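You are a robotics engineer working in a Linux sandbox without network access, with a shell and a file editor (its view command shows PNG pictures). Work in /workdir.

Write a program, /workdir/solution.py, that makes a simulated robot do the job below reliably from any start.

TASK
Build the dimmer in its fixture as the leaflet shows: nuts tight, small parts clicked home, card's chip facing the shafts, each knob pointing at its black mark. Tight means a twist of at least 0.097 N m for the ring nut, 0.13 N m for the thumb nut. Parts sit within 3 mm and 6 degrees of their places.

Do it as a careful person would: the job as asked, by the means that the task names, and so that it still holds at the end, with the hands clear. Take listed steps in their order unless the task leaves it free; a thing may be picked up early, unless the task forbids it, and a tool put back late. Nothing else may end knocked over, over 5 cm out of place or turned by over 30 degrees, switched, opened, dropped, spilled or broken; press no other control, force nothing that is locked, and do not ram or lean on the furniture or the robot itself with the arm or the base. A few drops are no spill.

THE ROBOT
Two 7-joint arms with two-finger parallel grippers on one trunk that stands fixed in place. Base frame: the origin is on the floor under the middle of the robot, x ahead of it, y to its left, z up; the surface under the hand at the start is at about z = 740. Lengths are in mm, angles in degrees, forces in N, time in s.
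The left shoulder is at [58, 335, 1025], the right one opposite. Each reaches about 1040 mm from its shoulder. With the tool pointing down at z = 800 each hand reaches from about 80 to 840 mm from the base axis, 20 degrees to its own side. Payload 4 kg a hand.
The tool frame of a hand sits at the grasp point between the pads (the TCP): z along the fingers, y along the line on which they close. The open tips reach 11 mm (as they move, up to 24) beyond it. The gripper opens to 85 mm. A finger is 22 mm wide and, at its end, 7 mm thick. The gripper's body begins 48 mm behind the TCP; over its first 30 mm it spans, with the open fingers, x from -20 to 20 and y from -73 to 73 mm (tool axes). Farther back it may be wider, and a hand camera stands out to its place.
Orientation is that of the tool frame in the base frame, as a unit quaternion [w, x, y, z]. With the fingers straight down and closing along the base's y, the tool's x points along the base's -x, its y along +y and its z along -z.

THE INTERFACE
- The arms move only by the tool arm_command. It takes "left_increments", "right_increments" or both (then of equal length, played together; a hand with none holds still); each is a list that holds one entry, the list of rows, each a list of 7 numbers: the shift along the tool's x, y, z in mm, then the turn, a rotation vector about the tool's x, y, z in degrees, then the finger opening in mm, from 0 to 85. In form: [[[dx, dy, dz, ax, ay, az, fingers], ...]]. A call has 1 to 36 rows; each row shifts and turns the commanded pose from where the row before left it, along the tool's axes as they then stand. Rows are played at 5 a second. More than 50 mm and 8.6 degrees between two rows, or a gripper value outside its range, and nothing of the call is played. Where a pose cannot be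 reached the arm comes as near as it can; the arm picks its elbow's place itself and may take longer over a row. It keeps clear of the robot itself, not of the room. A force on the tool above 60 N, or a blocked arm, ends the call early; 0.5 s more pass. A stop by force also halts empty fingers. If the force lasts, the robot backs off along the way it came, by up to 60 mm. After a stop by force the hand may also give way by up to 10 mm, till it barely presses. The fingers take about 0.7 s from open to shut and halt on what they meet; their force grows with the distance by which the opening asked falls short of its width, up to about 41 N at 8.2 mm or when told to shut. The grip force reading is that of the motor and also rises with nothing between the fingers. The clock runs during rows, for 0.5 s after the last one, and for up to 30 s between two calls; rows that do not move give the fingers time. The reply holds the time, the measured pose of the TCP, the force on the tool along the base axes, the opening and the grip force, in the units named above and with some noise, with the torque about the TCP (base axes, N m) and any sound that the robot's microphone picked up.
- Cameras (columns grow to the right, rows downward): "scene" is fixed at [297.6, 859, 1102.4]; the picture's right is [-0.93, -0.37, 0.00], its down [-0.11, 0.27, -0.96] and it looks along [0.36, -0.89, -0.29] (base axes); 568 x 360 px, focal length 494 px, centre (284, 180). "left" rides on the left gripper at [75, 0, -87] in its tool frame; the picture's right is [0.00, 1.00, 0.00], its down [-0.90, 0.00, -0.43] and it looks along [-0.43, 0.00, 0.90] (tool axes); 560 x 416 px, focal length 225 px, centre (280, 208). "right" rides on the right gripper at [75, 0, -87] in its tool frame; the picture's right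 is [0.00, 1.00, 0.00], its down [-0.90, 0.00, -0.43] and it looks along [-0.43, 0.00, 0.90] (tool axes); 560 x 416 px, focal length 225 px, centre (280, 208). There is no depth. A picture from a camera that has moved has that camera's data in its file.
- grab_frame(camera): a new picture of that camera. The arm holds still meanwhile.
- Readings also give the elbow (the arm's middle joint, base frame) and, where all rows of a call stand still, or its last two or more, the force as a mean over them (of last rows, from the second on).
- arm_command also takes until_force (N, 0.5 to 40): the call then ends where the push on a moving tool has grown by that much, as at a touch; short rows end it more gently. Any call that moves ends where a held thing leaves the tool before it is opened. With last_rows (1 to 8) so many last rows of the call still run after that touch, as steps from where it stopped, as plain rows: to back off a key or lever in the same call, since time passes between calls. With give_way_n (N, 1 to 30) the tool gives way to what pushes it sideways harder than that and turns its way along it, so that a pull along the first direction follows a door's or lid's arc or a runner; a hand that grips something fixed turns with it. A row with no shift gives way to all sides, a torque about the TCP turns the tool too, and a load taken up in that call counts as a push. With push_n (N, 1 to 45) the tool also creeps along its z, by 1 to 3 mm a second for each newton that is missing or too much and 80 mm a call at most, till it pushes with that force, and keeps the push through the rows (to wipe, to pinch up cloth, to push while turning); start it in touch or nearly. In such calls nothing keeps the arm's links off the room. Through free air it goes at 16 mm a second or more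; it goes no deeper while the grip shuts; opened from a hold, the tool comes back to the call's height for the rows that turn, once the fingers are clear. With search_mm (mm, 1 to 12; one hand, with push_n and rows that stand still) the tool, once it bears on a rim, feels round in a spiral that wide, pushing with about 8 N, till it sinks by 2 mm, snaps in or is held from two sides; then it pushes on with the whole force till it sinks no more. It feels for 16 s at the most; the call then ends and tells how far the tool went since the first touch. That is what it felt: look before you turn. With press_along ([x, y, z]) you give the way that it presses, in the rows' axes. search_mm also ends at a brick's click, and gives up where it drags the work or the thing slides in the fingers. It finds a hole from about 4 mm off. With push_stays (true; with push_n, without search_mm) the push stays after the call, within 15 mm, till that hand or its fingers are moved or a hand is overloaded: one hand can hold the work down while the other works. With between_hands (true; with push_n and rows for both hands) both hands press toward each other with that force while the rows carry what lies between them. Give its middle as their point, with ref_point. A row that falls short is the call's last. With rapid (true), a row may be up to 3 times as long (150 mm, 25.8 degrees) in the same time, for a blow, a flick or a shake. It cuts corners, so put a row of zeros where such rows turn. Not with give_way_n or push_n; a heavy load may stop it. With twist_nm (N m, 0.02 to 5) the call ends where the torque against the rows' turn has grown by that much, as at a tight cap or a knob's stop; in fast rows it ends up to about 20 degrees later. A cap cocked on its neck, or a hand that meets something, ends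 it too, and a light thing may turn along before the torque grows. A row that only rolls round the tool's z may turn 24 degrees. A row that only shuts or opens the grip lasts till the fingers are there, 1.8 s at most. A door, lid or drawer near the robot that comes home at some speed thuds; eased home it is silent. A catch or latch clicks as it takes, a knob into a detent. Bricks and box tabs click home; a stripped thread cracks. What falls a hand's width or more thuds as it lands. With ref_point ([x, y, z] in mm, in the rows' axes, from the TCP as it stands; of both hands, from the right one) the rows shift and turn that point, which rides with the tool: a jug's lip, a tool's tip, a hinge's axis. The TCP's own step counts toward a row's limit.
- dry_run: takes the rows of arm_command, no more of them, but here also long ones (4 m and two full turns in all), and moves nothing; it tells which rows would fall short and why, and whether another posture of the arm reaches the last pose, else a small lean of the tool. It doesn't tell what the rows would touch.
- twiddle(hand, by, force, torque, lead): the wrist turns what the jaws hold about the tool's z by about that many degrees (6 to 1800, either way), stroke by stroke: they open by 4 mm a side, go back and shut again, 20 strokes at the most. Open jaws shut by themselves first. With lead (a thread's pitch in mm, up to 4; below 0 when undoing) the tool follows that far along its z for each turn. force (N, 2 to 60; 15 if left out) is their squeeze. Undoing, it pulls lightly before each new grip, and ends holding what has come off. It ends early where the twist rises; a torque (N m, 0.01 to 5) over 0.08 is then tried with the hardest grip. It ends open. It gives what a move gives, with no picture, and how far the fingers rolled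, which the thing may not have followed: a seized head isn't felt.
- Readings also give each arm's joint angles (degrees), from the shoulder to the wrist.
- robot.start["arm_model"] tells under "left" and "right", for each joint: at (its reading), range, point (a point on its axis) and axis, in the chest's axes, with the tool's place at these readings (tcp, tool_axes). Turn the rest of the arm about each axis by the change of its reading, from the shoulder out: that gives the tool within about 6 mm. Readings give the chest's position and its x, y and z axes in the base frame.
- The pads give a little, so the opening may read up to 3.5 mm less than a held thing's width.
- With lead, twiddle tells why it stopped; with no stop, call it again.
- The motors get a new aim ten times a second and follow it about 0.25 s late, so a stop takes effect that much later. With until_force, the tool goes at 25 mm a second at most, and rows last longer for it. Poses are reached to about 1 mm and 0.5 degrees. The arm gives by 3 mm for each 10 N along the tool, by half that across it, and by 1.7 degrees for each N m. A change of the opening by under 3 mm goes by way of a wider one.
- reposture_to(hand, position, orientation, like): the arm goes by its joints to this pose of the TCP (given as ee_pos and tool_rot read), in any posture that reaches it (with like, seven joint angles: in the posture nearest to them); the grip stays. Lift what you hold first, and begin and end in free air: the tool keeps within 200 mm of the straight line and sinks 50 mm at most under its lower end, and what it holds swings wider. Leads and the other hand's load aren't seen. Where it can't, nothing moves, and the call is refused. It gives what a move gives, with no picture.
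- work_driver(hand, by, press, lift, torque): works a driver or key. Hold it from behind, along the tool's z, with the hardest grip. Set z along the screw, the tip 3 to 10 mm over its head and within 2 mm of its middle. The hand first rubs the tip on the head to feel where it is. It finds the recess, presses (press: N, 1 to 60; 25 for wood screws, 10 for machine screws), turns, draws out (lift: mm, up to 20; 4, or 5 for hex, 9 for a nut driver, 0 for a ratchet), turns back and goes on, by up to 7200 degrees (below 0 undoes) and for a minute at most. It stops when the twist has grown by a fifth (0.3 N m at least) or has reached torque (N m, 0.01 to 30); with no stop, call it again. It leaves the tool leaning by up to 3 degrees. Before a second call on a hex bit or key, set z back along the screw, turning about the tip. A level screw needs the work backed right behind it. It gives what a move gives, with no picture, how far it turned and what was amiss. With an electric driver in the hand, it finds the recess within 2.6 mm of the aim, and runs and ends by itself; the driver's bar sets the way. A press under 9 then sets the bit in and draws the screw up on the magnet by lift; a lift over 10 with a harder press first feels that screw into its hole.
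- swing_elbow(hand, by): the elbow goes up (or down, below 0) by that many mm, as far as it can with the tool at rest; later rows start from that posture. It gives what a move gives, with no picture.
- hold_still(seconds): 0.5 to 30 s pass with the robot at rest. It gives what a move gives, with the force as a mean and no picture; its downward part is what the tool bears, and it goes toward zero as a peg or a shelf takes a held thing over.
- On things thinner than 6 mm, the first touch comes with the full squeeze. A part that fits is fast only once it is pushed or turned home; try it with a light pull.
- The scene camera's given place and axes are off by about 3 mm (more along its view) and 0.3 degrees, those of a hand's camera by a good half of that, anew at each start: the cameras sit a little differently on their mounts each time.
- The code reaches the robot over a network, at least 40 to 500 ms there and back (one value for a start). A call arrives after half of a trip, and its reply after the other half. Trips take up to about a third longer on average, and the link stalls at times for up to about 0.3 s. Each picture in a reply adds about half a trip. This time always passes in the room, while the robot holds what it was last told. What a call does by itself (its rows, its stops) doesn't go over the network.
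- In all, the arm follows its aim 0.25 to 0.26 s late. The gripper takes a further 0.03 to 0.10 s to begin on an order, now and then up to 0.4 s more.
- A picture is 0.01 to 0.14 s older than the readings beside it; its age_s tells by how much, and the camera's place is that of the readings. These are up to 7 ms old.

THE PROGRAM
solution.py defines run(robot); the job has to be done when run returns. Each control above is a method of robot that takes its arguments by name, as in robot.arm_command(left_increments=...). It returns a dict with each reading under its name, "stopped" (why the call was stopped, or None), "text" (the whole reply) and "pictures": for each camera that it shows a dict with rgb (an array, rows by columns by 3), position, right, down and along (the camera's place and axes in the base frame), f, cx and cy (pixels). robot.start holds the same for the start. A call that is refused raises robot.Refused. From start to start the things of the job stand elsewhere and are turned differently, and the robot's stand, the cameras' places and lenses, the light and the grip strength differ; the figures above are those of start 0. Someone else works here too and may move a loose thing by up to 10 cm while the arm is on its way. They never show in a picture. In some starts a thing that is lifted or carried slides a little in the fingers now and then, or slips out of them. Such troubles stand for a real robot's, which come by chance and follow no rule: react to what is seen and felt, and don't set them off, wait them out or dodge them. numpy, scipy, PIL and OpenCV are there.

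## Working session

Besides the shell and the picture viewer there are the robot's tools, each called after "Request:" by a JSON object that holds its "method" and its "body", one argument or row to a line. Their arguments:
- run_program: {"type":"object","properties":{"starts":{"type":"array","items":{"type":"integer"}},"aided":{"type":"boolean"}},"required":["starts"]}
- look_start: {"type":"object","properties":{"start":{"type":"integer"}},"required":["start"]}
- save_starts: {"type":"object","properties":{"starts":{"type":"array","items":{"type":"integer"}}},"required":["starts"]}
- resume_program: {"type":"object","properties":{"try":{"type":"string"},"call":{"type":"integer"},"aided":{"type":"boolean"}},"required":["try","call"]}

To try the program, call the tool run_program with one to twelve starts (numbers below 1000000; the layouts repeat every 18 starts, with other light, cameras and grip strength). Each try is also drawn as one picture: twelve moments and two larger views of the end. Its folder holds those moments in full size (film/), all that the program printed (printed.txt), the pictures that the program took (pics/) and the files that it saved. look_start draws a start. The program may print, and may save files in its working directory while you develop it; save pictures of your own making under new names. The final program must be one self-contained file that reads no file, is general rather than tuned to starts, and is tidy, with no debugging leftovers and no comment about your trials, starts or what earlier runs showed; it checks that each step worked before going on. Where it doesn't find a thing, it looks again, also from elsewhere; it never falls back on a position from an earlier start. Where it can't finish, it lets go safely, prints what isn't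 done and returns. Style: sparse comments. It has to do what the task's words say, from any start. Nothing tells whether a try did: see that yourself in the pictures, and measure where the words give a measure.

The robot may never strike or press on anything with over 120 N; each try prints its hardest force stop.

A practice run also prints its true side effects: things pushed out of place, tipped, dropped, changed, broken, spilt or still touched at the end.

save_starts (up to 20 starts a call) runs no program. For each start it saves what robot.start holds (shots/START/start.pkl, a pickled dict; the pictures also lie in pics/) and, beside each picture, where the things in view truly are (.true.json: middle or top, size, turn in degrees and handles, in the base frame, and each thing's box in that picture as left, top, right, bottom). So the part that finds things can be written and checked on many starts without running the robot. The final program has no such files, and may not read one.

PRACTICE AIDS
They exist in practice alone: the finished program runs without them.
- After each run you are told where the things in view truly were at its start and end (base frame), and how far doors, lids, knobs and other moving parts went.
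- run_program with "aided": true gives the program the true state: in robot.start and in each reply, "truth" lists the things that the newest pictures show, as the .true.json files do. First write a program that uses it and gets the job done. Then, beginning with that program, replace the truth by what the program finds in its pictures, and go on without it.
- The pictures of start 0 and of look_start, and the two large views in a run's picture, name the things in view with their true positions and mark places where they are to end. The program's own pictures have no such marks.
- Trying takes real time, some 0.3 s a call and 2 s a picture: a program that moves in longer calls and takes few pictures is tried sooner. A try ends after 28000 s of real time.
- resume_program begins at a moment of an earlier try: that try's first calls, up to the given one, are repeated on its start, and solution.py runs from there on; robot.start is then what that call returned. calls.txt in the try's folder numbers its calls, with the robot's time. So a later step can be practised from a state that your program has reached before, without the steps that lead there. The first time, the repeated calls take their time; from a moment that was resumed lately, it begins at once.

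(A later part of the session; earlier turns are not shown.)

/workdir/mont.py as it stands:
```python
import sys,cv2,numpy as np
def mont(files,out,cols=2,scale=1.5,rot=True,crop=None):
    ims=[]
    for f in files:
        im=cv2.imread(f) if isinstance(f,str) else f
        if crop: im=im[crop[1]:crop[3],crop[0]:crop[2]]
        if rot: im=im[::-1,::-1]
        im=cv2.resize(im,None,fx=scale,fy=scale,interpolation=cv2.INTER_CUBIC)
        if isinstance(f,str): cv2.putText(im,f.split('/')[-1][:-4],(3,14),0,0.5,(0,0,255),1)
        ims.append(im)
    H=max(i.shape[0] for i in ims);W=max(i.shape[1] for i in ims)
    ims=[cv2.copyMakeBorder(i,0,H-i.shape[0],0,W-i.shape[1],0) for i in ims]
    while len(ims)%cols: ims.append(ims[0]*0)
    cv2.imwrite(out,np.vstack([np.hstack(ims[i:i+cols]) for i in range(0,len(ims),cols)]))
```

```bash
cd /workdir && sed -n 341,650p src/f_job.py; cat src/z_dev.py d1.py m19.py
```

```text
            if plan is direct and (not plan.then or kind is card_kind):
                return plan.then or plan
            if plan.then:
                self.set_aside(arm)
            else:
                self.put_down(arm, plan.goal, seen.fall if seen.lies else 0)
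        raise Trouble(f"the {kind.name} could not be picked up")

    def approach(self, plan, thing):
        """Hovers over the part and returns it as it now stands, unless that calls for another plan."""
        arm, kind, tool = plan.arm, thing.kind, thing.pose @ plan.grip.tool
        up = max(42, self.middle[2] + 56 + tip_depth(plan.grip.width) - tool[2, 3])
        hover, opening = arm.eased(shifted(tool, Z * up)), min(plan.grip.width + 24, 85)
        self.travel(arm, hover, opening)
        seen = self.look_closely(arm, thing)
        if seen is None:
            self.dismissed += [thing.pose] * (thing.score < 0.7)
            return None
        if not seen.fall and (kind.period == 180 or not kind.period and kind.shape is not KNOB):
            turn = wrap(heading(thing.pose[:3, 0]) - heading(seen.pose[:3, 0]))
            seen.pose = turned(seen.pose, [180 * round(turn / 180) if kind.period else turn])[0]
        if apart(seen.ground, thing.ground) > 12 or np.linalg.norm(rotvec(inv(thing.pose) @ seen.pose)) > 15:
            return None
        if arm.error(hover)[0] > 5:
            self.travel(arm, hover, opening)
        return seen

    def grasp(self, arm, thing, grip, way=Z):
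        """Comes in against the direction way and shuts the fingers on the part."""
        tool, opening = thing.pose @ grip.tool, grip.width + SPARE
        tips = apply(tool, Z * tip_depth(grip.width)) @ way - 11 * abs(tool[:3, 0] @ way)
        clear = min((apply(thing.pose, thing.kind.shape.skin) @ way).max() - tips + 4, (arm.at - tool[:3, 3]) @ way)
        arm.go(arm.eased(shifted(tool, way * clear), REACH + 2), fingers=opening, speed=5, rest=3, until_force=6)
        if not arm.reply["stopped"]:
            arm.settle(tool, 0.9, 2, speed=5, until_force=5)
        if arm.error(tool)[0] > 2.5:
            raise Trouble(f"the fingers did not get round the {thing.kind.name}")
        arm.grip(0)
        slack = {fuse_kind: 1.2, cover_kind: 5}.get(thing.kind, 2)
        if not grip.width - min(slack, 2.5) < arm.width < grip.width + slack:
            width = arm.width
            arm.grip(max(opening, width + RELEASE))
            raise Trouble(f"the fingers closed to {width} mm on the {thing.kind.name}")
        miss = apply(inv(arm.now), tool[:3, 3]) * (1, 0, 1)
        arm.load, arm.held = Thing(thing.kind, pose(miss) @ inv(grip.tool)), arm.width

    def take(self, arm, thing, grip):
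        self.in_tray.discard(thing.kind)
        self.grasp(arm, thing, grip)
        self.loose = [other for other in self.loose if other is not thing]
        arm.go(shifted(arm.aim, Z * 12), speed=4)
        self.check_grip(arm)

    def check_grip(self, arm):
        if arm.load and (arm.width < arm.held - 2.5 or "left the tool" in (arm.reply["stopped"] or "")):
            raise Trouble(f"the {arm.load.kind.name} slipped in the fingers or out of them")

    def hand_over(self, plan):
        giver, taker, grip = plan.arm, plan.then.arm, plan.then.grip
        self.travel(giver, plan.goal @ inv(giver.load.pose))
        giver.settle(plan.goal @ inv(giver.load.pose), speed=15)
        self.check_grip(giver)
        thing = Thing(giver.load.kind, giver.now @ giver.load.pose)
        self.travel_alone(taker, shifted(thing.pose @ grip.tool, thing.pose[:3, 2] * 50), grip.width + SPARE)
        self.grasp(taker, thing, grip, thing.pose[:3, 2])
        self.let_go(giver, 50, -giver.now[:3, 2])
        self.check_grip(taker)
        return taker

    def set_aside(self, arm):
        """Puts the held part back into the tray, if it came from there, or on a free piece of bench."""
        kind, others = arm.load.kind, self.obstacles()
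        thing = Thing(kind, arm.now @ arm.load.pose)
        slots = [T for tray in others if tray.kind is tray_kind and kind in IN_TRAY
                 for T in turned(tray.pose @ IN_TRAY[kind], (0, 180)[:360 // kind.period])]
        for T in itertools.chain(slots, (spot @ thing.rest for spot in self.free_spots(thing))):
            if posture_cost(arm, T @ inv(arm.load.pose), arm.held + SPARE, others) < 14:
                self.put_down(arm, T)
                self.in_tray |= {kind} if any(T is slot for slot in slots) else set()
                return
        raise Trouble(f"there is no free place for the {kind.name}")

    def put_down(self, arm, T, fall=0):
        tool = T @ inv(arm.load.pose)
        self.travel(arm, tool)
        arm.go(shifted(tool, Z * 14), speed=5, until_force=4)
        if not arm.reply["stopped"]:
            arm.go(shifted(tool, -Z * 10), speed=1.5, until_force=3)
        self.loose.append(Thing(arm.load.kind, T, fall=fall))
        self.let_go(arm)

    def let_go(self, arm, far=45, way=Z, aside=None):
        arm.load = None
        arm.grip(min(arm.width + RELEASE, 85))
        if aside is not None:
            arm.go(shifted(arm.aim, aside), rest=2)
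        arm.go(shifted(arm.aim, way * 6), arm.eased(shifted(arm.aim, way * far), REACH + 2), speed=10, rest=3)

    # ------------------------------------------------------------ fitting

    def see_load(self, arm):
        """Finds out whether the part has slid in the fingers."""
        view = arm.look()
        kind, T = arm.load.kind, view.tool @ arm.load.pose
        frame = flat(*apply(view.tool, Z * 18), heading(cross(view.tool[:3, 1], Z)))
        tipped = [frame @ pose(R=rot(Y * a)) @ inv(frame) @ T for a in (range(-8, 9) if kind.large else [0])]
        U = sweep(kind.shape, tipped, -np.outer(np.arange(0, 12 if kind.large else 6, 0.5), Z), [view])[0]
        U = fit(kind.shape, T, [view], (1, 0, 4, 0, 3, 0.5) if kind.large else (0.3, 0, 4, 0, 0, 0), frame=frame, start=U)
        gain = support(kind.shape, U, [view])[0] - support(kind.shape, T, [view])[0]
        if kind.large and gain > -0.05 or kind is not fuse_kind and gain > 0.15 and T[2, 3] - U[2, 3] > 2.5:
            arm.load.pose = inv(view.tool) @ U

    def insert(self, arm, step, seat):
        """Brings the held part onto its seat, a nut onto its thread, the fuse into the mouth of its clips."""
        self.travel(arm, seat @ inv(arm.load.pose))
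        for attempt, aside in enumerate((0, 0, 1.5, -1.5, 3, -3) if step.kind is fuse_kind else (0, 0, 0)):
            arm.settle(arm.eased(shifted(seat @ inv(arm.load.pose), Z * (step.rim + 9)), REACH + 2), 1.5, 2,
                       speed=5, until_force=5)
            self.check_grip(arm)
            self.see_load(arm)
            tool = shifted(seat, X * aside) @ inv(arm.load.pose)
            arm.settle(arm.eased(shifted(tool, Z * (step.rim + 3)), REACH + 4), 0.6, 3, speed=3)
            if step.rim > 40:
                arm.go(shifted(tool, Z * 30), speed=4, until_force=4, rest=2)
            arm.go(shifted(tool, -Z * 2.5), speed=1.5, until_force=4)
            self.check_grip(arm)
            sunk = tool[2, 3] + step.thread + (5.3 if step.kind is fuse_kind else 1.5)
            if not self.heard(*CLICKS) and step.kind is not fuse_kind and (step.push or arm.at[2] > sunk):
                arm.play([arm.still()] * 3, push_n=step.push or 9, search_mm=2.5 + 1.5 * attempt,
                         press_along=[float(v) for v in -arm.now[2, :3]])
                self.check_grip(arm)
            if self.heard(*CLICKS) or arm.at[2] < sunk:
                return
            arm.go(shifted(arm.aim, Z * (tool[2, 3] + step.rim + 4 - arm.aim[2, 3])), speed=4)
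        raise Trouble(f"the {step.name} did not go into its place")

    def seats(self, step):
        seat = self.frame @ next(thing for thing in self.built if thing.kind is step.base).pose @ step.seat
        return turned(seat, range(0, 360, 360 if step.kind.shape is KNOB else step.kind.period or 15))

    def place(self, step, plan):
        kind, arm, seat = step.kind, plan.arm, plan.arm.fixture @ inv(self.frame) @ plan.goal
        self.listen_anew()
        self.insert(arm, step, seat)
        # The back of a finger at the fuse's end would brush the card and pull it out.
        self.let_go(arm, aside=-Y * RELEASE / 2 if kind is fuse_kind else None)
        if kind.large:
            view, others = arm.look(), self.assembly(arm)
            seat = fit(kind.shape, seat, [view], (0.5, 0.5, 0, 0, 0, 0.3), others=others)
            if support(kind.shape, seat, [view], others)[0] < 0.45:
                raise Trouble(f"the {step.name} does not sit as it should")
        self.built.append(Thing(kind, inv(arm.fixture) @ seat))
        self.placed, self.rolled = True, 0.0

    def missing(self, step):
        self.built.pop()
        self.placed = False
        return Trouble(f"the {step.name} is not in its place")

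    def press_home(self, step):
        """Presses on the part with the shut finger tips, and tells whether it is home."""
        arm, p = self.handiest(self.built[STEPS.index(step) + 1].pose)
        tool = arm.over(p + Z * step.top, 180, 0)
        self.travel(arm, arm.eased(shifted(tool, Z * 45)), 0)
        arm.settle(shifted(tool, Z * 10), speed=5, until_force=5)
        self.listen_anew()
        arm.go(shifted(tool, -Z * 4), speed=1.5, until_force=3)
        if arm.reply["stopped"] and not self.heard(*CLICKS):
            arm.go(shifted(tool, -Z * (GIVE * step.push + 3)), speed=1.5, until_force=step.push)
        home = self.heard(*CLICKS) or abs(arm.at[2] - tool[2, 3]) < 1.5
        arm.go(shifted(arm.aim, Z * 8), speed=4)
        arm.go(arm.eased(shifted(tool, Z * 45), REACH + 2), speed=10, rest=3)
        arm.grip(40)
        return home

    def shows_part(self):
        """Whether the last part's colour is seen in its place, if need be from several sides."""
        thing = self.built[-1]
        arm, p = self.handiest(thing.pose)
        shares = (silhouette(view, thing.kind, arm.fixture @ thing.pose) or 0
                  for view in itertools.chain([arm.look()], self.look_round(arm, p, 90)))
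        return any(share > (0.15 if thing.kind.shape is LENS else 0.35) for share in shares)

    def screw_down(self, step):
        """Turns a nut till the twist has twice risen to well over the least that is asked."""
        arm, p = self.handiest(self.built[-1].pose)
        width, yaw, tight = step.kind.grips[0].width, arm.bearing(p) + 255, 0
        p = p + Z * (2.5 if step.kind is ring_kind else 4.5)
        self.travel(arm, arm.eased(arm.over(p + Z * 45, yaw, width)), width + SPARE)
        for stroke in range(10):
            up = max(step.thread - step.pitch * self.rolled / 360, 1.0)
            arm.settle(arm.over(p + Z * up, yaw, width), 0.7, 3, fingers=width + SPARE, speed=5, until_force=5)
            if arm.reply["stopped"]:
                raise Trouble(f"the fingers did not get round the {step.name}")
            if not stroke:
                squeeze = arm.grip(0)[arm.name + "_grasp_force"]
                if abs(arm.width - width) > 2:
                    raise self.missing(step)
                arm.grip(width + SPARE)
            early = tight and self.rolled < 0.7 * 360 * step.thread / step.pitch
            turn = -150 if early else 60 if tight else 900
            reply = arm.read(self.robot.twiddle(hand=arm.name, by=turn, lead=step.pitch * np.sign(turn).item(),
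                                                torque=step.torque * float(np.clip(squeeze / 18, 1.25, 1.5))))
            arm.aim, arm.fingers = arm.now, min(arm.width, 85)
            self.rolled += abs(reply["fingers rolled"]) * np.sign(turn)
            stiff = any(words in (reply["stopped"] or "") for words in ("torque asked", "too hard"))
            tight = tight + 1 if stiff and not early else 0
            if tight > 1:
                return self.let_go(arm)
        raise Trouble(f"the {step.name} did not come tight")

    def check_pointer(self, step):
        """A fitted knob cannot be turned: one that is off its mark is pulled off and set on anew."""
        seat = self.built[-1].pose
        arm, p = self.handiest(seat)
        readings = (pointer(view, arm.fixture @ seat) for view in self.look_round(arm, p, 70))
        angle = next((angle for angle, clearly in readings if clearly > 0.2), None)
        if angle is None:
            raise Trouble(f"the pointer of the {step.name} was not seen")
        off = wrap(angle - heading((arm.fixture @ seat)[:3, 0]))
        if abs(off) < 4:
            return
        seat, others = turned(seat, [off])[0], self.assembly(self.arms[0])[:-1]
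        plan = choose(self.arms, step.kind.grips, self.frame @ seat, self.seats(step), others, others)
        if plan.arm:
            arm, knob = plan.arm, Thing(step.kind, plan.arm.fixture @ seat)
            self.travel(arm, arm.eased(shifted(knob.pose @ plan.grip.tool, Z * 42)), plan.grip.width + SPARE)
            self.grasp(arm, knob, plan.grip)
            if arm.go(shifted(arm.aim, Z * (step.rim + 12)), speed=2, until_force=25)["stopped"]:
                self.let_go(arm)
            else:
                self.missing(step)
                self.place(step, plan)
        raise Trouble(f"the {step.name} was {off:.0f} degrees off its mark")

    def do(self, step):
        if not self.placed:
            self.place(step, self.fetch(step.kind, self.seats(step)))
        popped = self.heard("pop")
        if step.thread:
            self.screw_down(step)
        elif step.push:
            home = self.heard(*CLICKS) or self.press_home(step)
            if not self.shows_part():
                raise self.missing(step)
            if not home:
                raise Trouble(f"the {step.name} did not click home")
        if popped or self.heard("pop"):
            self.mend(step)
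        if step.kind.shape is KNOB:
            self.check_pointer(step)
        self.placed, self.dismissed = False, []

    def mend(self, step):
        """Something has popped out of its catch: presses on each part that lies open."""
        for earlier in itertools.takewhile(lambda earlier: not earlier.kind.large, STEPS[STEPS.index(step)::-1]):
            if earlier.push and not self.press_home(earlier):
                raise Trouble(f"the {earlier.name} has come loose")

    # ------------------------------------------------------------ recovering

    def back_off(self):
        """Puts down what a hand still holds, and raises the hands."""
        for arm in self.arms:
            if arm.load and arm.width < 1.2:
                arm.load = None
        for arm in sorted(self.arms, key=lambda arm: arm.load is not None):
            if arm.load:
                arm.held = arm.width
                arm.go(arm.eased(shifted(arm.aim, Z * 5), REACH + 2), speed=4)
                self.set_aside(arm)
            elif arm.at[2] < self.middle[2] + 110 or self.other(arm).load:
                self.let_go(arm, 35, -arm.now[:3, 2] if self.other(arm).load else Z)
        self.loose = []

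    def persist(self, name, action, *arguments):
        """Tries an action a few times, backing off after each failure."""
        for attempt in range(6):
            self.wary = attempt > 0
            try:
                if self.wary:
                    self.back_off()
                return action(*arguments)
            except (Trouble, self.robot.Refused) as trouble:
                print(f"{name}: {trouble}")
        raise Trouble(f"gave up on the {name}")

    def withdraw(self):
        try:
            self.back_off()
            self.both_to(PARK)
        except (Trouble, self.robot.Refused) as trouble:
            print(f"withdrawing: {trouble}")
            for arm in self.arms:
                if arm.load:
                    arm.go(shifted(arm.aim, Z * (self.middle[2] - arm.at[2])), speed=4, until_force=3)
                self.let_go(arm, 60)


def run(robot):
    job, left = Job(robot), list(STEPS)
    try:
        job.persist("fixture", job.find_fixture)
        while left:
            job.persist(left[0].name, job.do, left[0])
            left.pop(0)
    except Trouble as trouble:
        print(f"{trouble}; not done:", ", ".join(step.name for step in left))
    job.withdraw()
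import pickle as _pk, os as _os, time as _tm
np.set_printoptions(precision=2, suppress=True, linewidth=200)
_out = open('out.txt', 'w')
def say(*a): print(*a, file=_out, flush=True)
def six(T): return np.concatenate([T[:3, 3], rotvec(T)])
class Recorder:
    def __init__(s, robot, n=0):
        s.robot, s.start, s.Refused, s.n, s.pics = robot, robot.start, robot.Refused, n, 0
        s.file = open('calls.pkl', 'wb'); _pk.dump(('start', {}, robot.start), s.file); s.file.flush(); s.truth = {}
    def __getattr__(s, name):
        def call(**kw):
            try: r = getattr(s.robot, name)(**kw)
            except s.Refused as e:
                say('   REFUSED', name, e); _pk.dump((name, kw, str(e)), s.file); raise
            s.n += 1
            keep = dict(r)
            if r.get('pictures'): keep['pictures'] = {c: {**p, 'rgb': cv2.imencode('.png', p['rgb'][..., ::-1])[1]} for c, p in r['pictures'].items()}
            _pk.dump((name, kw, keep), s.file); s.file.flush()
            opt = ' '.join(f'{k[0]}{len(v[0])}' if k.endswith('increments') else f'{k}={v}' for k, v in kw.items() if k not in ('position', 'orientation'))
            line = f'   #{s.n} {name[:3]} {opt}'
            if name == 'grab_frame': line += f' pic{s.pics}'; s.pics += 1
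            hands = [h for h in ('left', 'right') if h + '_increments' in kw or kw.get('hand') == h]
            if 't' in r:
                line += f" t={r['t']}"
                for h in hands if len(hands) == 1 else []: line += f" {r[h+'_ee_pos']} F{r[h+'_force']} w{r[h+'_width']} g{r[h+'_grasp_force']}"
            if r.get('stopped'): line += ' STOP ' + str(r['stopped'])
            extra = [l for l in r.get('text', '').split('\n') if l.strip() and not l.startswith(('left_', 'right_', 't:', 'chest', 'left ', 'right ')) and l != r.get('stopped') and l not in str(r.get('stopped'))]
            if name != 'grab_frame' and extra: line += ' | ' + ' | '.join(extra)
            say(line.replace('the force on the tool changed by as much as was asked', 'force').replace("; the commanded pose now lies on the row's line, as far along as the tool got", ' [line]').replace('; the commanded pose is now the measured one', ' [meas]').replace('stopped in ', '').replace(' (right hand)', '').replace(' (left hand)', ''))
            return r
        return call
import traceback as _tb
_STARTS=[[526.8,242.2,1015.7],[432.0,157.5,1065.4],[521.7,151.5,1026.2],[489.4,236.3,1033.3],[504.6,201.8,1012.1],[508.2,192.6,1049.0],[425.1,632.6,1044.0],[474.8,264.2,1067.3],[478.9,256.8,1081.9],[429.9,162.4,1075.6],[442.1,126.4,1050.9],[489.4,236.1,1051.0],[470.6,271.4,1080.8],[486.9,241.4,1034.9],[466.1,279.4,1067.6],[516.3,169.4,1030.0],[515.1,173.5,993.0],[498.4,216.3,1058.8]]
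MODES={}
_mode={}
_truth=[None]
def _tname(n): return n.replace(' lamp','').replace('blue relay','relay').replace('dimmer ','').replace('red driver ','').replace('ceramic ','')
def _cmp(kind,T):
    c=apply(T,(kind.shape.bounds[0]+kind.shape.bounds[1])/2)
    L=[t for t in _truth[0] or [] if _tname(t['name'])==kind.name]
    if not L: return ''
    t=min(L,key=lambda t:np.linalg.norm(c-t['centre']))
    y=wrap(t['yaw']+(-135 if kind.shape is KNOB else 90)-heading(T[:3,0]))
    return f" TRUE d={np.round(t['centre']-c,1)} yaw={y if kind.period or kind.shape is KNOB else 0:.0f} tilt={t.get('tilt')}"
def _wrap(cls,name,after=None,before=None):
    f=getattr(cls,name)
    def g(*a,**k):
        t0=_tm.process_time(); b=before(*a,**k) if before else None
        r=f(*a,**k)
        if after: after(r,b,_tm.process_time()-t0,*a,**k)
        return r
    setattr(cls,name,g)
def _look2(self):
    r=self.robot.grab_frame(camera=self.name); _truth[0]=r.get('truth'); picture=r['pictures'][self.name]
    self.eye.mounts = self.eye.mounts[-14:] + [inv(self.now) @ camera_pose(picture)]
    v=View(self.eye, picture, self.width); self.last=v
    _pk.dump(('meta',dict(arm=self.name,errors=self.eye.errors,mount=self.eye.mount,width=self.width,fixture=self.fixture,now=self.now,load=self.load and (self.load.kind.name,self.load.pose),
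        built=[(t.kind.name,t.pose) for t in _job[0].built],loose=[(t.kind.name,t.pose,t.score) for t in _job[0].loose],caller=[f.name for f in _tb.extract_stack() if f.name not in ('g','_look2','<listcomp>','<genexpr>')][-3:]),None),self.robot.file); self.robot.file.flush()
    return v
Arm.look=_look2
_job=[None]
def _th(t): return (t.kind.name,*map(int,t.at[:2]),int(t.score*100))+((f'fall{t.fall}',) if t.fall else ())
def _pl(p): return f'cost={p.cost:.1f}'+(f' {p.arm.name} w={p.grip.width:.1f} lean={between(p.grip.tool[:3,2],-Z):.0f}' if p.arm else ' NONE')+(' then '+_pl(p.then) if p.then else '')
_wrap(Job,'calibrate',lambda r,b,dt,j,a,T: say('>> cal',a.name,r,six(a.fixture),a.eye.errors))
_wrap(Job,'survey',lambda r,b,dt,j,w: say('>> survey',w.name,f'{dt:.0f}s',[_th(t) for t in j.loose]))
_wrap(Job,'fallen',lambda r,b,dt,j,k,v,n: say('>> fallen',k.name,f'{dt:.0f}s',[str(_th(t))+_cmp(k,t.pose) for t in r]))
_wrap(Job,'look_closely',lambda r,b,dt,j,a,t: say('>> hover',a.name,t.kind.name,f'{dt:.1f}s',None if r is None else f'{six(inv(t.pose)@r.pose)[[0,1,2,5]]} s={r.score:.2f} fall={r.fall}'+_cmp(t.kind,r.pose)))
_wrap(Job,'plan_stop',lambda r,b,dt,j,t,g: say('>> STOP plan',f'{dt:.0f}s',_pl(r),r.arm and six(r.goal)))
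_wrap(Job,'approach',before=lambda j,p,t: say('>> plan',_th(t),_pl(p)))
_wrap(Job,'grasp',lambda r,b,dt,j,a,t,g,*w: say('>> grasp',a.name,t.kind.name,t.at,f'w={a.width} g={a.reply[a.name+"_grasp_force"]} yaw={a.split(t.pose@g.tool)[1]:.0f} stretch={a.stretch(t.pose@g.tool):.0f}'))
_wrap(Job,'see_load',lambda r,b,dt,j,a: say('>> inhand',a.load.pose[:3,3]-b[:3,3],rotvec(a.load.pose@inv(b)),'sup %.2f %d'%support(a.load.kind.shape,a.last.tool@a.load.pose,[a.last]),_cmp(a.load.kind,a.last.tool@a.load.pose)),lambda j,a:a.load.pose.copy())
_wrap(Job,'insert',lambda r,b,dt,j,a,s,T: say('>> insert',s.name,j.heard(*CLICKS),(a.now@a.load.pose)[:3,3]-T[:3,3],f"{a.reply['t']-b:.0f}s"),lambda j,a,*x:a.reply['t'])
_wrap(Job,'press_home',lambda r,b,dt,j,s: say('>> press_home',s.name,r))
_wrap(Job,'shows_part',lambda r,b,dt,j: say('>> shows',r,_cmp(j.built[-1].kind,j.arms[0].fixture@j.built[-1].pose)))
_wrap(Job,'screw_down',lambda r,b,dt,j,s: say('>> screwed',s.name,j.rolled))
_wrap(Job,'hand_over',before=lambda j,p: say('>> HANDOVER',six(p.goal)))
_wrap(Job,'put_down',before=lambda j,a,T,*f: say('>> put_down',a.name,a.load.kind.name,six(T)))
_wrap(Job,'check_pointer',lambda r,b,dt,j,s: say('>> aimed',_cmp(s.kind,j.frame@j.built[-1].pose)))
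_wrap(Job,'do',before=lambda j,s: say('>> ====',s.name,'t=',max(a.reply['t'] for a in j.arms),'call',j.robot.n,_tm.strftime('%H:%M:%S'),f'cpu={_tm.process_time():.0f}'))
_rng=np.random.default_rng(5)
def _drop(r,b,dt,j,a,t,g):
    d=_mode.get('drop',{})
    key=[k for k in d if k in t.kind.name]
    if key:
        tilt,high=d.pop(key[0]); say('>> DROP',t.kind.name,tilt,high)
        tip=apply(a.aim,Z*20); ax=a.aim[:3,1]*np.sign(cross(a.aim[:3,1],-Z)@unit(tip-a.shoulder))
        T=pose(tip+Z*high,rot(ax*tilt))@pose(-tip)@a.aim
        a.go(shifted(a.aim,Z*high),T,speed=15,rest=2); a.grip(a.width+14); a.go(shifted(a.aim,Z*40),rest=3); a.go(pose(a.aim[:3,3],rot(-ax*tilt)@a.aim[:3,:3]),fingers=0,rest=4); j.check_grip(a)
_wrap(Job,'take',_drop)
_init=Job.__init__
def _init2(s,r): _init(s,r); _job[0]=s
Job.__init__=_init2
_print=print
def print(*a,**k):
    if 'file' in k: _print(*a,**k)
    else: _print(*a); _print('>> !!',*a,file=_out,flush=True)
_run=run
def run(robot):
    global _rng
    n=int(np.argmin(np.linalg.norm(np.array(_STARTS)-robot.start['left_ee_pos'],axis=1))); _mode.update(MODES.get(n,{})); say('>> layout',n,_mode)
    if 'skip' in _mode: STEPS[:]=[s for s in STEPS if not any(w in s.name for w in _mode['skip'])]
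    if 'loose' in _mode: Job.screw_down=lambda j,s:None
    if 'misaim' in _mode:
        def wrong(r,b,dt,j,a,t,g):
            if t.kind.shape is KNOB: a.load.pose=a.load.pose@flat(0,0,0,-_mode['misaim'].pop())
        _wrap(Job,'take',wrong)
    if 'drop' in _mode:
        def persist(j,name,action,*args):
            for attempt in range(4):
                j.wary=attempt>0
                try:
                    if attempt: j.back_off()
                    return action(*args)
                except (Trouble,j.robot.Refused) as trouble: say('>> !!',name,trouble)
            say('>> !! SKIPPED',name)
            if args[0].kind.large: raise Trouble('large')
            j.back_off()
            if j.placed: j.placed=False
            else: STEPS.remove(args[0])
        Job.persist=persist
    try: _run(Recorder(robot))
    except Exception: say('>> CRASH',_tb.format_exc())
    say('>> END',_tm.strftime('%H:%M:%S'),f'cpu={_tm.process_time():.0f}')
def _m(cols,p):
    keys=['relay','card','thumb','ring',cols[0]+' lens',cols[1]+' lens',cols[0]+' knob',cols[1]+' knob','fuse']
    skip=['right thumb']+[c+' channel' for c in CHANNELS if c!=cols[2]]+[c+w for c in cols[2:] for w in(' lens',' knob')]
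    return {'skip':skip,'loose':1,'drop':{k:q for k,q in zip(keys,p) if q}}
MODES={0:_m(['red','yellow','green','blue'],[(0,40),(0,30),(0,60),(0,60),(0,30),(0,70),(0,70),(30,40),None]),
       2:_m(['green','blue','red','yellow'],[(45,45),None,(45,45),(50,45),(25,30),(50,45),(50,45),(40,70),(0,30)]),
       9:_m(['blue','red','yellow','green'],[(30,60),(30,40),(30,70),(35,70),(10,50),(40,60),(55,60),(25,80),None]),
       12:_m(['yellow','green','blue','red'],[(55,60),None,(55,60),(55,60),(55,60),(0,15),(55,45),(45,90),(30,50)]),
       13:_m(['red','green','blue','yellow'],[None,(0,70),(20,90),(20,90),(15,90),(35,40),(35,55),(0,100),None]),
       7:{'skip':('nut','lens'),'misaim':[0,0,0,0,0,0,-40,12,-7]}}
```

```bash
cd /workdir && cat lg.sh raw.sh; ./lg.sh 019_start0 'DROP|!!|fallen|HANDOVER|STOP|====|insert|CRASH|hover|plan|put_down' 190 | head -60
```

```text
#!/bin/bash
# lg.sh RUN [pattern]
grep -h -E "^>>|^Trace|^  File|Error" /workdir/runs/$1/out.txt | grep -E "${2:-.}" | sed -e 's/^>> //' -e 's/  */ /g' -e 's/\[ /[/g' -e 's/ \]/]/g' | cut -c1-${3:-220}
#!/bin/bash
# raw.sh RUN FROM TO [width]
sed -n "/$2/,/$3/p" /workdir/runs/$1/out.txt | sed -e 's/press_along=\[[^]]*\]//' -e 's/  */ /g' -e 's/, / /g' -e 's/\[ /[/g' -e 's/it sank and bears again or is held from two sides/sank/' -e 's/tool went since the first touch://' -e 's/until_force/uf/' -e 's/ gra camera=[a-z]*//' | grep -v "^>> survey" | cut -c1-${4:-170}
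==== board t= 48.4 call 18 01:52:53 cpu=6
plan ('board', 779, 230, 72) cost=3.7 left w=16.5 lean=5
hover left board 0.6s [-0.53 -0.53 -0. 0.15] s=0.70 fall=0 TRUE d=[0.9 0. -0.4] yaw=-0 tilt=0
insert board False [0.26 -0.3 -0.95] 17s
==== relay t= 113.6 call 42 01:55:02 cpu=18
plan ('relay', 828, -109, 84) cost=7.9 right w=19.0 lean=15
hover right relay 0.9s [-0.27 -0.18 -0. 3.14] s=0.92 fall=0 TRUE d=[0.9 -0.9 0.1] yaw=-180 tilt=0
!! relay the fingers closed to 0.0 mm on the relay
==== relay t= 138.6 call 52 01:55:33 cpu=20
plan ('relay', 786, -162, 98) cost=4.2 right w=19.0 lean=5
fallen relay 9s ["('relay', 787, -153, 95, 'fall2') TRUE d=[0.1 -0.2 -0.4] yaw=177 tilt=0"]
hover right relay 10.2s [-0.63 8.52 9.5 4.22] s=0.96 fall=2 TRUE d=[0.1 -0.2 -0.4] yaw=177 tilt=0
STOP plan 1s cost=4.8 right w=15.0 lean=75 [526.04 -16.07 749.39 41.77 -100.84 -100.84]
plan ('relay', 787, -153, 95, 'fall2') cost=4.8 right w=15.0 lean=75
fallen relay 9s ["('relay', 785, -171, 98, 'fall2') TRUE d=[0. -0.4 -0.4] yaw=-1 tilt=0"]
hover right relay 10.2s [-0.35 -0. 17.79 -0.] s=0.98 fall=2 TRUE d=[0. -0.4 -0.4] yaw=-1 tilt=0
STOP plan 1s cost=4.1 right w=15.0 lean=105 [526.04 -16.07 749.39 41.77 -100.84 -100.84]
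plan ('relay', 785, -171, 98, 'fall2') cost=4.1 right w=15.0 lean=105
fallen relay 9s ["('relay', 785, -171, 92, 'fall2') TRUE d=[0.2 -0.3 -0.4] yaw=-2 tilt=0"]
hover right relay 9.6s [-0.08 -0. -0.14 -0.] s=0.93 fall=2 TRUE d=[0.2 -0.3 -0.4] yaw=-2 tilt=0
DROP relay 0 40
!! relay the relay slipped in the fingers or out of them
==== relay t= 273.5 call 92 01:58:54 cpu=60
plan ('relay', 788, -162, 94) cost=4.4 right w=19.0 lean=5
fallen relay 9s ["('relay', 787, -163, 92, 'fall3') TRUE d=[0.3 -0.7 0.1] yaw=-1 tilt=0"]
hover right relay 10.0s [-0.25 -0.62 18. -0.] s=0.93 fall=3 TRUE d=[0.3 -0.7 0.1] yaw=-1 tilt=0
plan ('relay', 787, -163, 92, 'fall3') cost=3.9 right w=19.0 lean=165 then cost=0.9 left w=19.0 lean=0
fallen relay 9s ["('relay', 789, -154, 96, 'fall2') TRUE d=[0.1 -0.8 -0.4] yaw=180 tilt=0"]
hover right relay 9.4s [-0.34 9.11 8.5 -127.02] s=0.96 fall=2 TRUE d=[0.1 -0.8 -0.4] yaw=180 tilt=0
STOP plan 1s cost=3.9 right w=15.0 lean=80 [526.04 -16.07 749.39 41.77 -100.84 -100.84]
plan ('relay', 789, -154, 96, 'fall2') cost=3.9 right w=15.0 lean=80
fallen relay 8s ["('relay', 786, -172, 93, 'fall2') TRUE d=[0. -0.8 -0.4] yaw=-2 tilt=0"]
hover right relay 9.4s [0.2 0. 17.96 0.] s=0.93 fall=2 TRUE d=[0. -0.8 -0.4] yaw=-2 tilt=0
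STOP plan 1s cost=3.7 right w=15.0 lean=100 [526.04 -16.07 749.39 41.77 -100.84 -100.84]
plan ('relay', 786, -172, 93, 'fall2') cost=3.7 right w=15.0 lean=100
fallen relay 9s ["('relay', 786, -172, 95, 'fall2') TRUE d=[0. -0.8 -0.4] yaw=-1 tilt=0"]
hover right relay 9.4s [0.16 -0. 0.03 -0.] s=0.96 fall=2 TRUE d=[0. -0.8 -0.4] yaw=-1 tilt=0
put_down right relay [526.04 -16.07 749.39 41.77 -100.84 -100.84]
plan ('relay', 526, -16, 100, 'fall2') cost=3.5 right w=15.0 lean=90 then cost=3.5 left w=19.0 lean=0
fallen relay 9s ["('relay', 526, -16, 96, 'fall2') TRUE d=[0.3 -0.1 -0.4] yaw=0 tilt=0"]
hover right relay 9.6s [0.1 -0. -0.17 0.] s=0.97 fall=2 TRUE d=[0.3 -0.1 -0.4] yaw=0 tilt=0
HANDOVER [529.68 -9.7 846.51 -0. 68.88 166.3]
put_down left relay [519.68 -9.7 739.89 0. 0. 135.]
plan ('relay', 519, -9, 100) cost=1.6 left w=19.0 lean=0
fallen relay 10s ["('relay', 509, -2, 81, 'fall2') TRUE d=[2.7 -0.1 -0.4] yaw=90 tilt=90"]
hover left relay 10.7s [11.97 1.75 9.5 -69.47] s=0.81 fall=2 TRUE d=[2.7 -0.1 -0.4] yaw=90 tilt=90
plan ('relay', 509, -2, 81, 'fall2') cost=8.1 left w=15.0 lean=90 then cost=3.5 right w=19.0 lean=0
fallen relay 8s ["('relay', 522, -15, 82, 'fall2') TRUE d=[2.8 0. -0.4] yaw=-91 tilt=90"]
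hover left relay 8.4s [-0. 0. 18.06 0.] s=0.82 fall=2 TRUE d=[2.8 0. -0.4] yaw=-91 tilt=90
plan ('relay', 522, -15, 82, 'fall2') cost=3.5 right w=15.0 lean=90 then cost=3.5 left w=19.0 lean=0
fallen relay 8s ["('relay', 525, -2, 76, 'fall2') TRUE d=[-0.3 -0.4 -0.4] yaw=-180 tilt=90"]
hover right relay 9.3s [-11.45 -0. 6.97 0.] s=0.77 fall=2 TRUE d=[-0.3 -0.4 -0.4] yaw=-180 tilt=90
plan ('relay', 525, -2, 76, 'fall2') cost=7.5 left w=15.0 lean=90 then cost=3.5 right w=19.0 lean=0
fallen relay 10s ["('relay', 524, -2, 79, 'fall2') TRUE d=[0.5 -0.1 -0.4] yaw=178 tilt=90"]
hover left relay 11.0s [-0.68 -0. 0.82 -0.] s=0.80 fall=2 TRUE d=[0.5 -0.1 -0.4] yaw=178 tilt=90
HANDOVER [529.68 -9.7 846.51 45. 0. -0.]
put_down right relay [519.68 -9.7 739.89 0. 0. 135.]
!! relay the relay could not be picked up
==== relay t= 694.6 call 229 02:08:39 cpu=160
plan ('relay', 519, -10, 85) cost=2.8 left w=19.0 lean=0
```

```bash
cd /workdir && ./lg.sh 019_start13 'DROP|!!|fallen|HANDOVER|STOP|====|insert|CRASH|hover|plan|put_down' 190 | head -50; echo; tail -30 runs/019_start2/out.txt | cut -c1-220
```

```text
==== board t= 48.0 call 18 01:52:54 cpu=6
plan ('board', 822, 301, 72) cost=7.0 left w=16.5 lean=15
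hover left board 0.5s [-1.71 -0.78 -0. -0.18] s=0.69 fall=0 TRUE d=[0.3 1. -0.5] yaw=0 tilt=0
insert board False [0.6 -0.37 0.67] 19s
==== relay t= 116.1 call 42 01:55:07 cpu=20
plan ('relay', 453, -255, 90) cost=1.4 right w=19.0 lean=0
hover right relay 0.7s [-0.01 0.26 0. 3.51] s=0.85 fall=0 TRUE d=[1.1 -1.3 0.] yaw=180 tilt=0
insert relay True [0.41 -1.33 -0.77] 23s
==== card t= 161.4 call 61 01:56:27 cpu=21
plan ('card', 563, -184, 100) cost=2.7 right w=3.6 lean=0
hover right card 0.4s [-0.1 0.1 -0. 0.17] s=1.00 fall=0 TRUE d=[1.2 -0.8 -0.5] yaw=-0 tilt=0
DROP card 0 70
!! card the card slipped in the fingers or out of them
==== card t= 180.4 call 71 01:56:53 cpu=22
fallen card 6s ["('card', 600, -173, 63, 'fall1') TRUE d=[1.1 -0.2 2.2] yaw=-129 tilt=102"]
STOP plan 2s cost=7.7 right w=19.0 lean=90 [428.41 39.98 740.77 -127.28 0. 127.28]
plan ('card', 600, -173, 63, 'fall1') cost=7.7 right w=19.0 lean=90
fallen card 6s ["('card', 600, -173, 55, 'fall2') TRUE d=[0.7 -0.2 2.2] yaw=-11 tilt=102", "('card', 514, -261, 36, 'fall1') TRUE d=[94.2 96.3 -1.8] yaw=138 tilt=102"]
hover right card 6.9s [-2. -0.68 -0.07 -179.98] s=0.56 fall=2 TRUE d=[0.7 -0.2 2.2] yaw=-11 tilt=102
STOP plan 3s cost=8.7 right w=19.0 lean=90 [428.41 39.98 742.77 -0. -90. -0.]
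plan ('card', 600, -173, 55, 'fall2') cost=8.7 right w=19.0 lean=90
fallen card 6s ["('card', 600, -173, 56, 'fall1') TRUE d=[1.1 -0.3 2.2] yaw=133 tilt=102", "('card', 510, -255, 35) TRUE d=[88.1 90.5 -9.5] yaw=130 tilt=102"]
hover right card 6.5s [-2. -0.34 0.2 -180.] s=0.57 fall=1 TRUE d=[1.1 -0.3 2.2] yaw=133 tilt=102
STOP plan 2s cost=10.0 right w=19.0 lean=90 [428.41 39.98 740.77 -127.28 0. 127.28]
plan ('card', 600, -173, 56, 'fall1') cost=10.0 right w=19.0 lean=90
fallen card 6s ["('card', 600, -173, 54, 'fall2') TRUE d=[0.8 -0.3 2.2] yaw=-13 tilt=102", "('card', 512, -251, 35) TRUE d=[87.4 85.9 -9.5] yaw=-51 tilt=102"]
hover right card 7.0s [-2. -0.3 -0.11 180.] s=0.55 fall=2 TRUE d=[0.8 -0.3 2.2] yaw=-13 tilt=102
STOP plan 2s cost=8.4 right w=19.0 lean=90 [428.41 39.98 742.77 -0. -90. -0.]
plan ('card', 600, -173, 54, 'fall2') cost=8.4 right w=19.0 lean=90
fallen card 7s ["('card', 600, -173, 55, 'fall2') TRUE d=[0.8 -0.5 2.2] yaw=-11 tilt=102", "('card', 512, -251, 36) TRUE d=[87.4 85.9 -9.5] yaw=-49 tilt=102"]
hover right card 7.4s [-0. 0.11 0.13 -0.] s=0.55 fall=2 TRUE d=[0.8 -0.5 2.2] yaw=-11 tilt=102
put_down right card [428.41 39.98 742.77 -0. -90. -0.]
plan ('card', 428, 39, 100, 'fall2') cost=7.4 right w=24.0 lean=90 then cost=7.4 left w=3.6 lean=0
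fallen card 7s ["('card', 428, 41, 61, 'fall1') TRUE d=[0.6 -0.6 0.2] yaw=-140 tilt=90"]
hover right card 7.6s [-2. 1.47 -0.45 180.] s=0.61 fall=1 TRUE d=[0.6 -0.6 0.2] yaw=-140 tilt=90
plan ('card', 428, 41, 61, 'fall1') cost=6.3 left w=24.0 lean=90 then cost=6.3 right w=3.6 lean=0
fallen card 6s ["('card', 429, 40, 60, 'fall1') TRUE d=[0.3 0.8 0.2] yaw=-163 tilt=90"]
hover left card 6.5s [-0. 1.35 -0.38 0.] s=0.61 fall=1 TRUE d=[0.3 0.8 0.2] yaw=-163 tilt=90
HANDOVER [480. 39.98 841.85 35.18 35.18 -84.92]
!! card the fingers closed to 1.6 mm on the card
!! card there is no free place for the card
!! card there is no free place for the card
!! SKIPPED card
!! there is no free place for the card; not done: card, fuse, cover, left thumb nut, ring nut of the blue channel, red lens, green lens, red knob, green knob
!! withdrawing: there is no free place for the card

   #233 gra camera=right pic100
   #234 arm r24 t=742.9 [693.2, -613.5, 818.0] F[0.3, -0.4, -0.3] w84.8 g0.1
   #235 gra camera=right pic101
>> fallen fuse 4s ["('fuse', 537, -708, 48) TRUE d=[199.3 632.6   0.7] yaw=18 tilt=113"]
>> hover right fuse 5.0s None
>> CRASH Traceback (most recent call last):
  File "solution.py", line 1909, in run
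    try: _run(Recorder(robot))
         ~~~~^^^^^^^^^^^^^^^^^
  File "solution.py", line 1782, in run
    job.persist(left[0].name, job.do, left[0])
    ~~~~~~~~~~~^^^^^^^^^^^^^^^^^^^^^^^^^^^^^^^
  File "solution.py", line 1901, in persist
    return action(*args)
  File "solution.py", line 1837, in g
    r=f(*a,**k)
  File "solution.py", line 1715, in do
    self.place(step, self.fetch(step.kind, self.seats(step)))
                     ~~~~~~~~~~^^^^^^^^^^^^^^^^^^^^^^^^^^^^^
  File "solution.py", line 1472, in fetch
    arm, seen = plan.arm, self.approach(plan, thing)
                          ~~~~~~~~~~~~~^^^^^^^^^^^^^
  File "solution.py", line 1837, in g
    r=f(*a,**k)
  File "solution.py", line 1494, in approach
    self.dismissed += [thing.pose] * (thing.score < 0.7)
                      ~~~~~~~~~~~~~^~~~~~~~~~~~~~~~~~~~~
TypeError: can't multiply sequence by non-int of type 'numpy.bool'

>> END 02:10:55 cpu=215
```

```bash
cd /workdir && cat rp.py lib.py t43.py; cat t44.py
```

```text
from lib import *
KN={k.name:k for k in (fixture_kind,tray_kind,cover_kind,board_kind,card_kind,fuse_kind,*SMALL)}
def tname(n): return n.replace(' lamp','').replace('blue relay','relay').replace('dimmer ','').replace('red driver ','').replace('ceramic ','')
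def calls(run):
    f=open(f'/workdir/runs/{run}/calls.pkl','rb')
    while 1:
        try: yield pickle.load(f)
        except (EOFError,pickle.UnpicklingError): return
def pics(run,want=lambda i,m:True):
    i=-1; n=-1
    for name,kw,r in calls(run):
        if name=='meta':
            if want(i,kw):
                p=dict(last['pictures'][kw['arm']]); p['rgb']=cv2.imdecode(p['rgb'],1)[...,::-1]
                e=Eye.__new__(Eye); e.mounts=[kw['mount']]; e.errors=kw['errors']
                v=View(e,p,kw['width']); v.i=i; v.n=n; v.meta=kw; v.truth=last.get('truth') or []; v.F=kw['fixture']; v.caller=kw['caller']; v.run=run
                if v.F is not None:
                    v.built=[Thing(KN[k],v.F@T) for k,T in kw['built']]; v.loose=[Thing(KN[k],T,s) for k,T,s in kw['loose']]
                    v.large=v.built+[t for t in v.loose if t.kind.shape.radius>50]
                v.load=kw['load'] and Thing(KN[kw['load'][0]],v.tool@kw['load'][1])
                yield v
        else:
            n+=1
            if name=='grab_frame': i+=1; last=r
def true(v,kind,near):
    L=[t for t in v.truth if tname(t['name'])==kind.name]
    return min(L,key=lambda t:np.linalg.norm(near-t['centre']),default=None)
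PAL=np.array([(255,0,255),(255,255,255),(0,0,0),(90,90,90),(0,0,255),(0,128,255),(0,255,255),(0,200,0),(255,0,0),(200,150,100)],np.uint8)
def labs(v,u,r=30,size=200):
    x,y=np.maximum(np.asarray(u).astype(int)-r,0); return cv2.resize(PAL[v.labels[y:y+2*r,x:x+2*r]],(size,size),interpolation=0)
def crop(v,u,r=30,size=200,items=None):
    return draw(v,items or [(KNOB,flat(0,0,0))],size,box=(*(u-r),*(u+r)),plain=not items)
"""dev: loads src into one namespace + drawing"""
import glob,pickle,os,sys,time
for _f in sorted(glob.glob('/workdir/src/[a-y]*.py')): exec(compile(open(_f).read(),_f,'exec'))
from mont import mont
np.set_printoptions(precision=2,suppress=True,linewidth=160)
def draw(view,items,size=420,pad=12,box=None,others=(),plain=False):
    V=[view.visible(s,T,others) for s,T in items]
    u=np.vstack([v[1] for v in V]); n=np.vstack([v[2] for v in V])
    if box is None:
        uu=u if len(u) else np.vstack([view.project(apply(T,s.points)) for s,T in items])
        lo=uu.min(0)-pad; hi=uu.max(0)+pad
    else: lo,hi=np.array(box[:2],float),np.array(box[2:],float)
    s=size/max(hi-lo); W,H=((hi-lo)*s).astype(int)
    im=cv2.warpAffine(np.ascontiguousarray(view.rgb[...,::-1]),np.array([[s,0,-lo[0]*s],[0,s,-lo[1]*s]]),(int(W),int(H)),flags=cv2.INTER_CUBIC)
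    if not plain:
      for a,b in zip((u-lo)*s,n[:,::-1]*(1,-1)): cv2.line(im,tuple(((a-1.5*b)*8).astype(int)),tuple(((a+1.5*b)*8).astype(int)),(255,0,255),1,cv2.LINE_AA,3)
    return im
def label(im,t):
    im=np.ascontiguousarray(im); cv2.putText(im,str(t),(3,13),0,.45,(0,0,0),3); cv2.putText(im,str(t),(3,13),0,.45,(255,255,255),1); return im
def show(ims,cols=4,out='v/a.png'): mont(ims,'/workdir/'+out,cols=cols,scale=1,rot=False)
def six(T): return np.concatenate([T[:3,3],rotvec(T)])
from rp import *
run=sys.argv[1]; k=KN[sys.argv[2]]; n0,n1=map(int,sys.argv[3:5]); ims=[]
for v in pics(run):
    if n0<=v.n<=n1 and len(ims)<12:
        t=true(v,k,v.tool[:3,3])
        if t is None: continue
        c=np.array(t['centre']); u=v.project(c); T=flat(*c[:2],740)
        found=[x for x in find_small([v],v.F[:3,3],v.large,lambda p:np.linalg.norm(p[:2]-c[:2])<30)]
        print(v.i,v.n,v.caller[-1],[(x.kind.name,round(x.score,2)) for x in found],'sil',silhouette(v,k,T),'sup',support(k.shape,T,[v],v.large),'hole',hole_light(v,k,T),'ptr',pointer(v,T),'shows',v.shows(apply(T,[Z*18]),v.large))
        ims+=[label(crop(v,u,45,200,[(k.shape,T)]),v.i),labs(v,u,45,200)]
show(ims,6)
# regression of find_small on hover views (target's score) and survey views (recall, false ones)
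from rp import *
H=[];miss=[];false=[];n=0
for run in sys.argv[1:]:
    S=[]
    for v in pics(run,lambda i,m:m['caller'][-1]=='look_closely' or 'survey' in m['caller']):
        if 'survey' in v.caller:
            if len(S)<4: S.append(v)
            continue
        if S and len(S)==4:
            large=v.large; found=find_small(S,v.F[:3,3],large); tr={(t['name'],*np.round(t['centre'][:2])):t for w in S for t in w.truth if tname(t['name']) in [k.name for k in SMALL]}
            for t in tr.values():
                n+=1
                if not any(f.kind.name==tname(t['name']) and f.score>.5 and np.linalg.norm(f.at[:2]-t['centre'][:2])<8 for f in found): miss.append((run,t['name'],t['centre']))
            false+=[(run,f.kind.name,f.at.round(),round(f.score,2)) for f in found if f.score>.5 and any(f.kind.name==tname(t['name']) for t in tr.values()) and f.kind not in NUTS and not any(f.kind.name==tname(t['name']) and np.linalg.norm(f.at[:2]-t['centre'][:2])<8 for t in tr.values())]
            S.append(None)
        p=apply(v.tool,Z*60); ts=[t for t in v.truth if tname(t['name']) in [k.name for k in SMALL] and np.linalg.norm(p[:2]-t['centre'][:2])<22 and t['centre'][2]<758 and t['tilt']<10]
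        for t in ts[:1]:
            f=[f for f in find_small([v],v.F[:3,3],v.large,lambda q:np.linalg.norm(q[:2]-t['centre'][:2])<20) if f.kind.name==tname(t['name'])]
            H.append((f[0].score if f else 0,np.linalg.norm(f[0].at[:2]-t['centre'][:2]) if f else 9,run,v.i,t['name']))
print(len(H),'hover',np.percentile([h[0] for h in H],[0,2,10,50]),np.percentile([h[1] for h in H],[50,90,100]),[(round(h[0],2),*h[2:]) for h in H if h[0]<.72])
print(n,'survey miss',miss); print('false',false)
```

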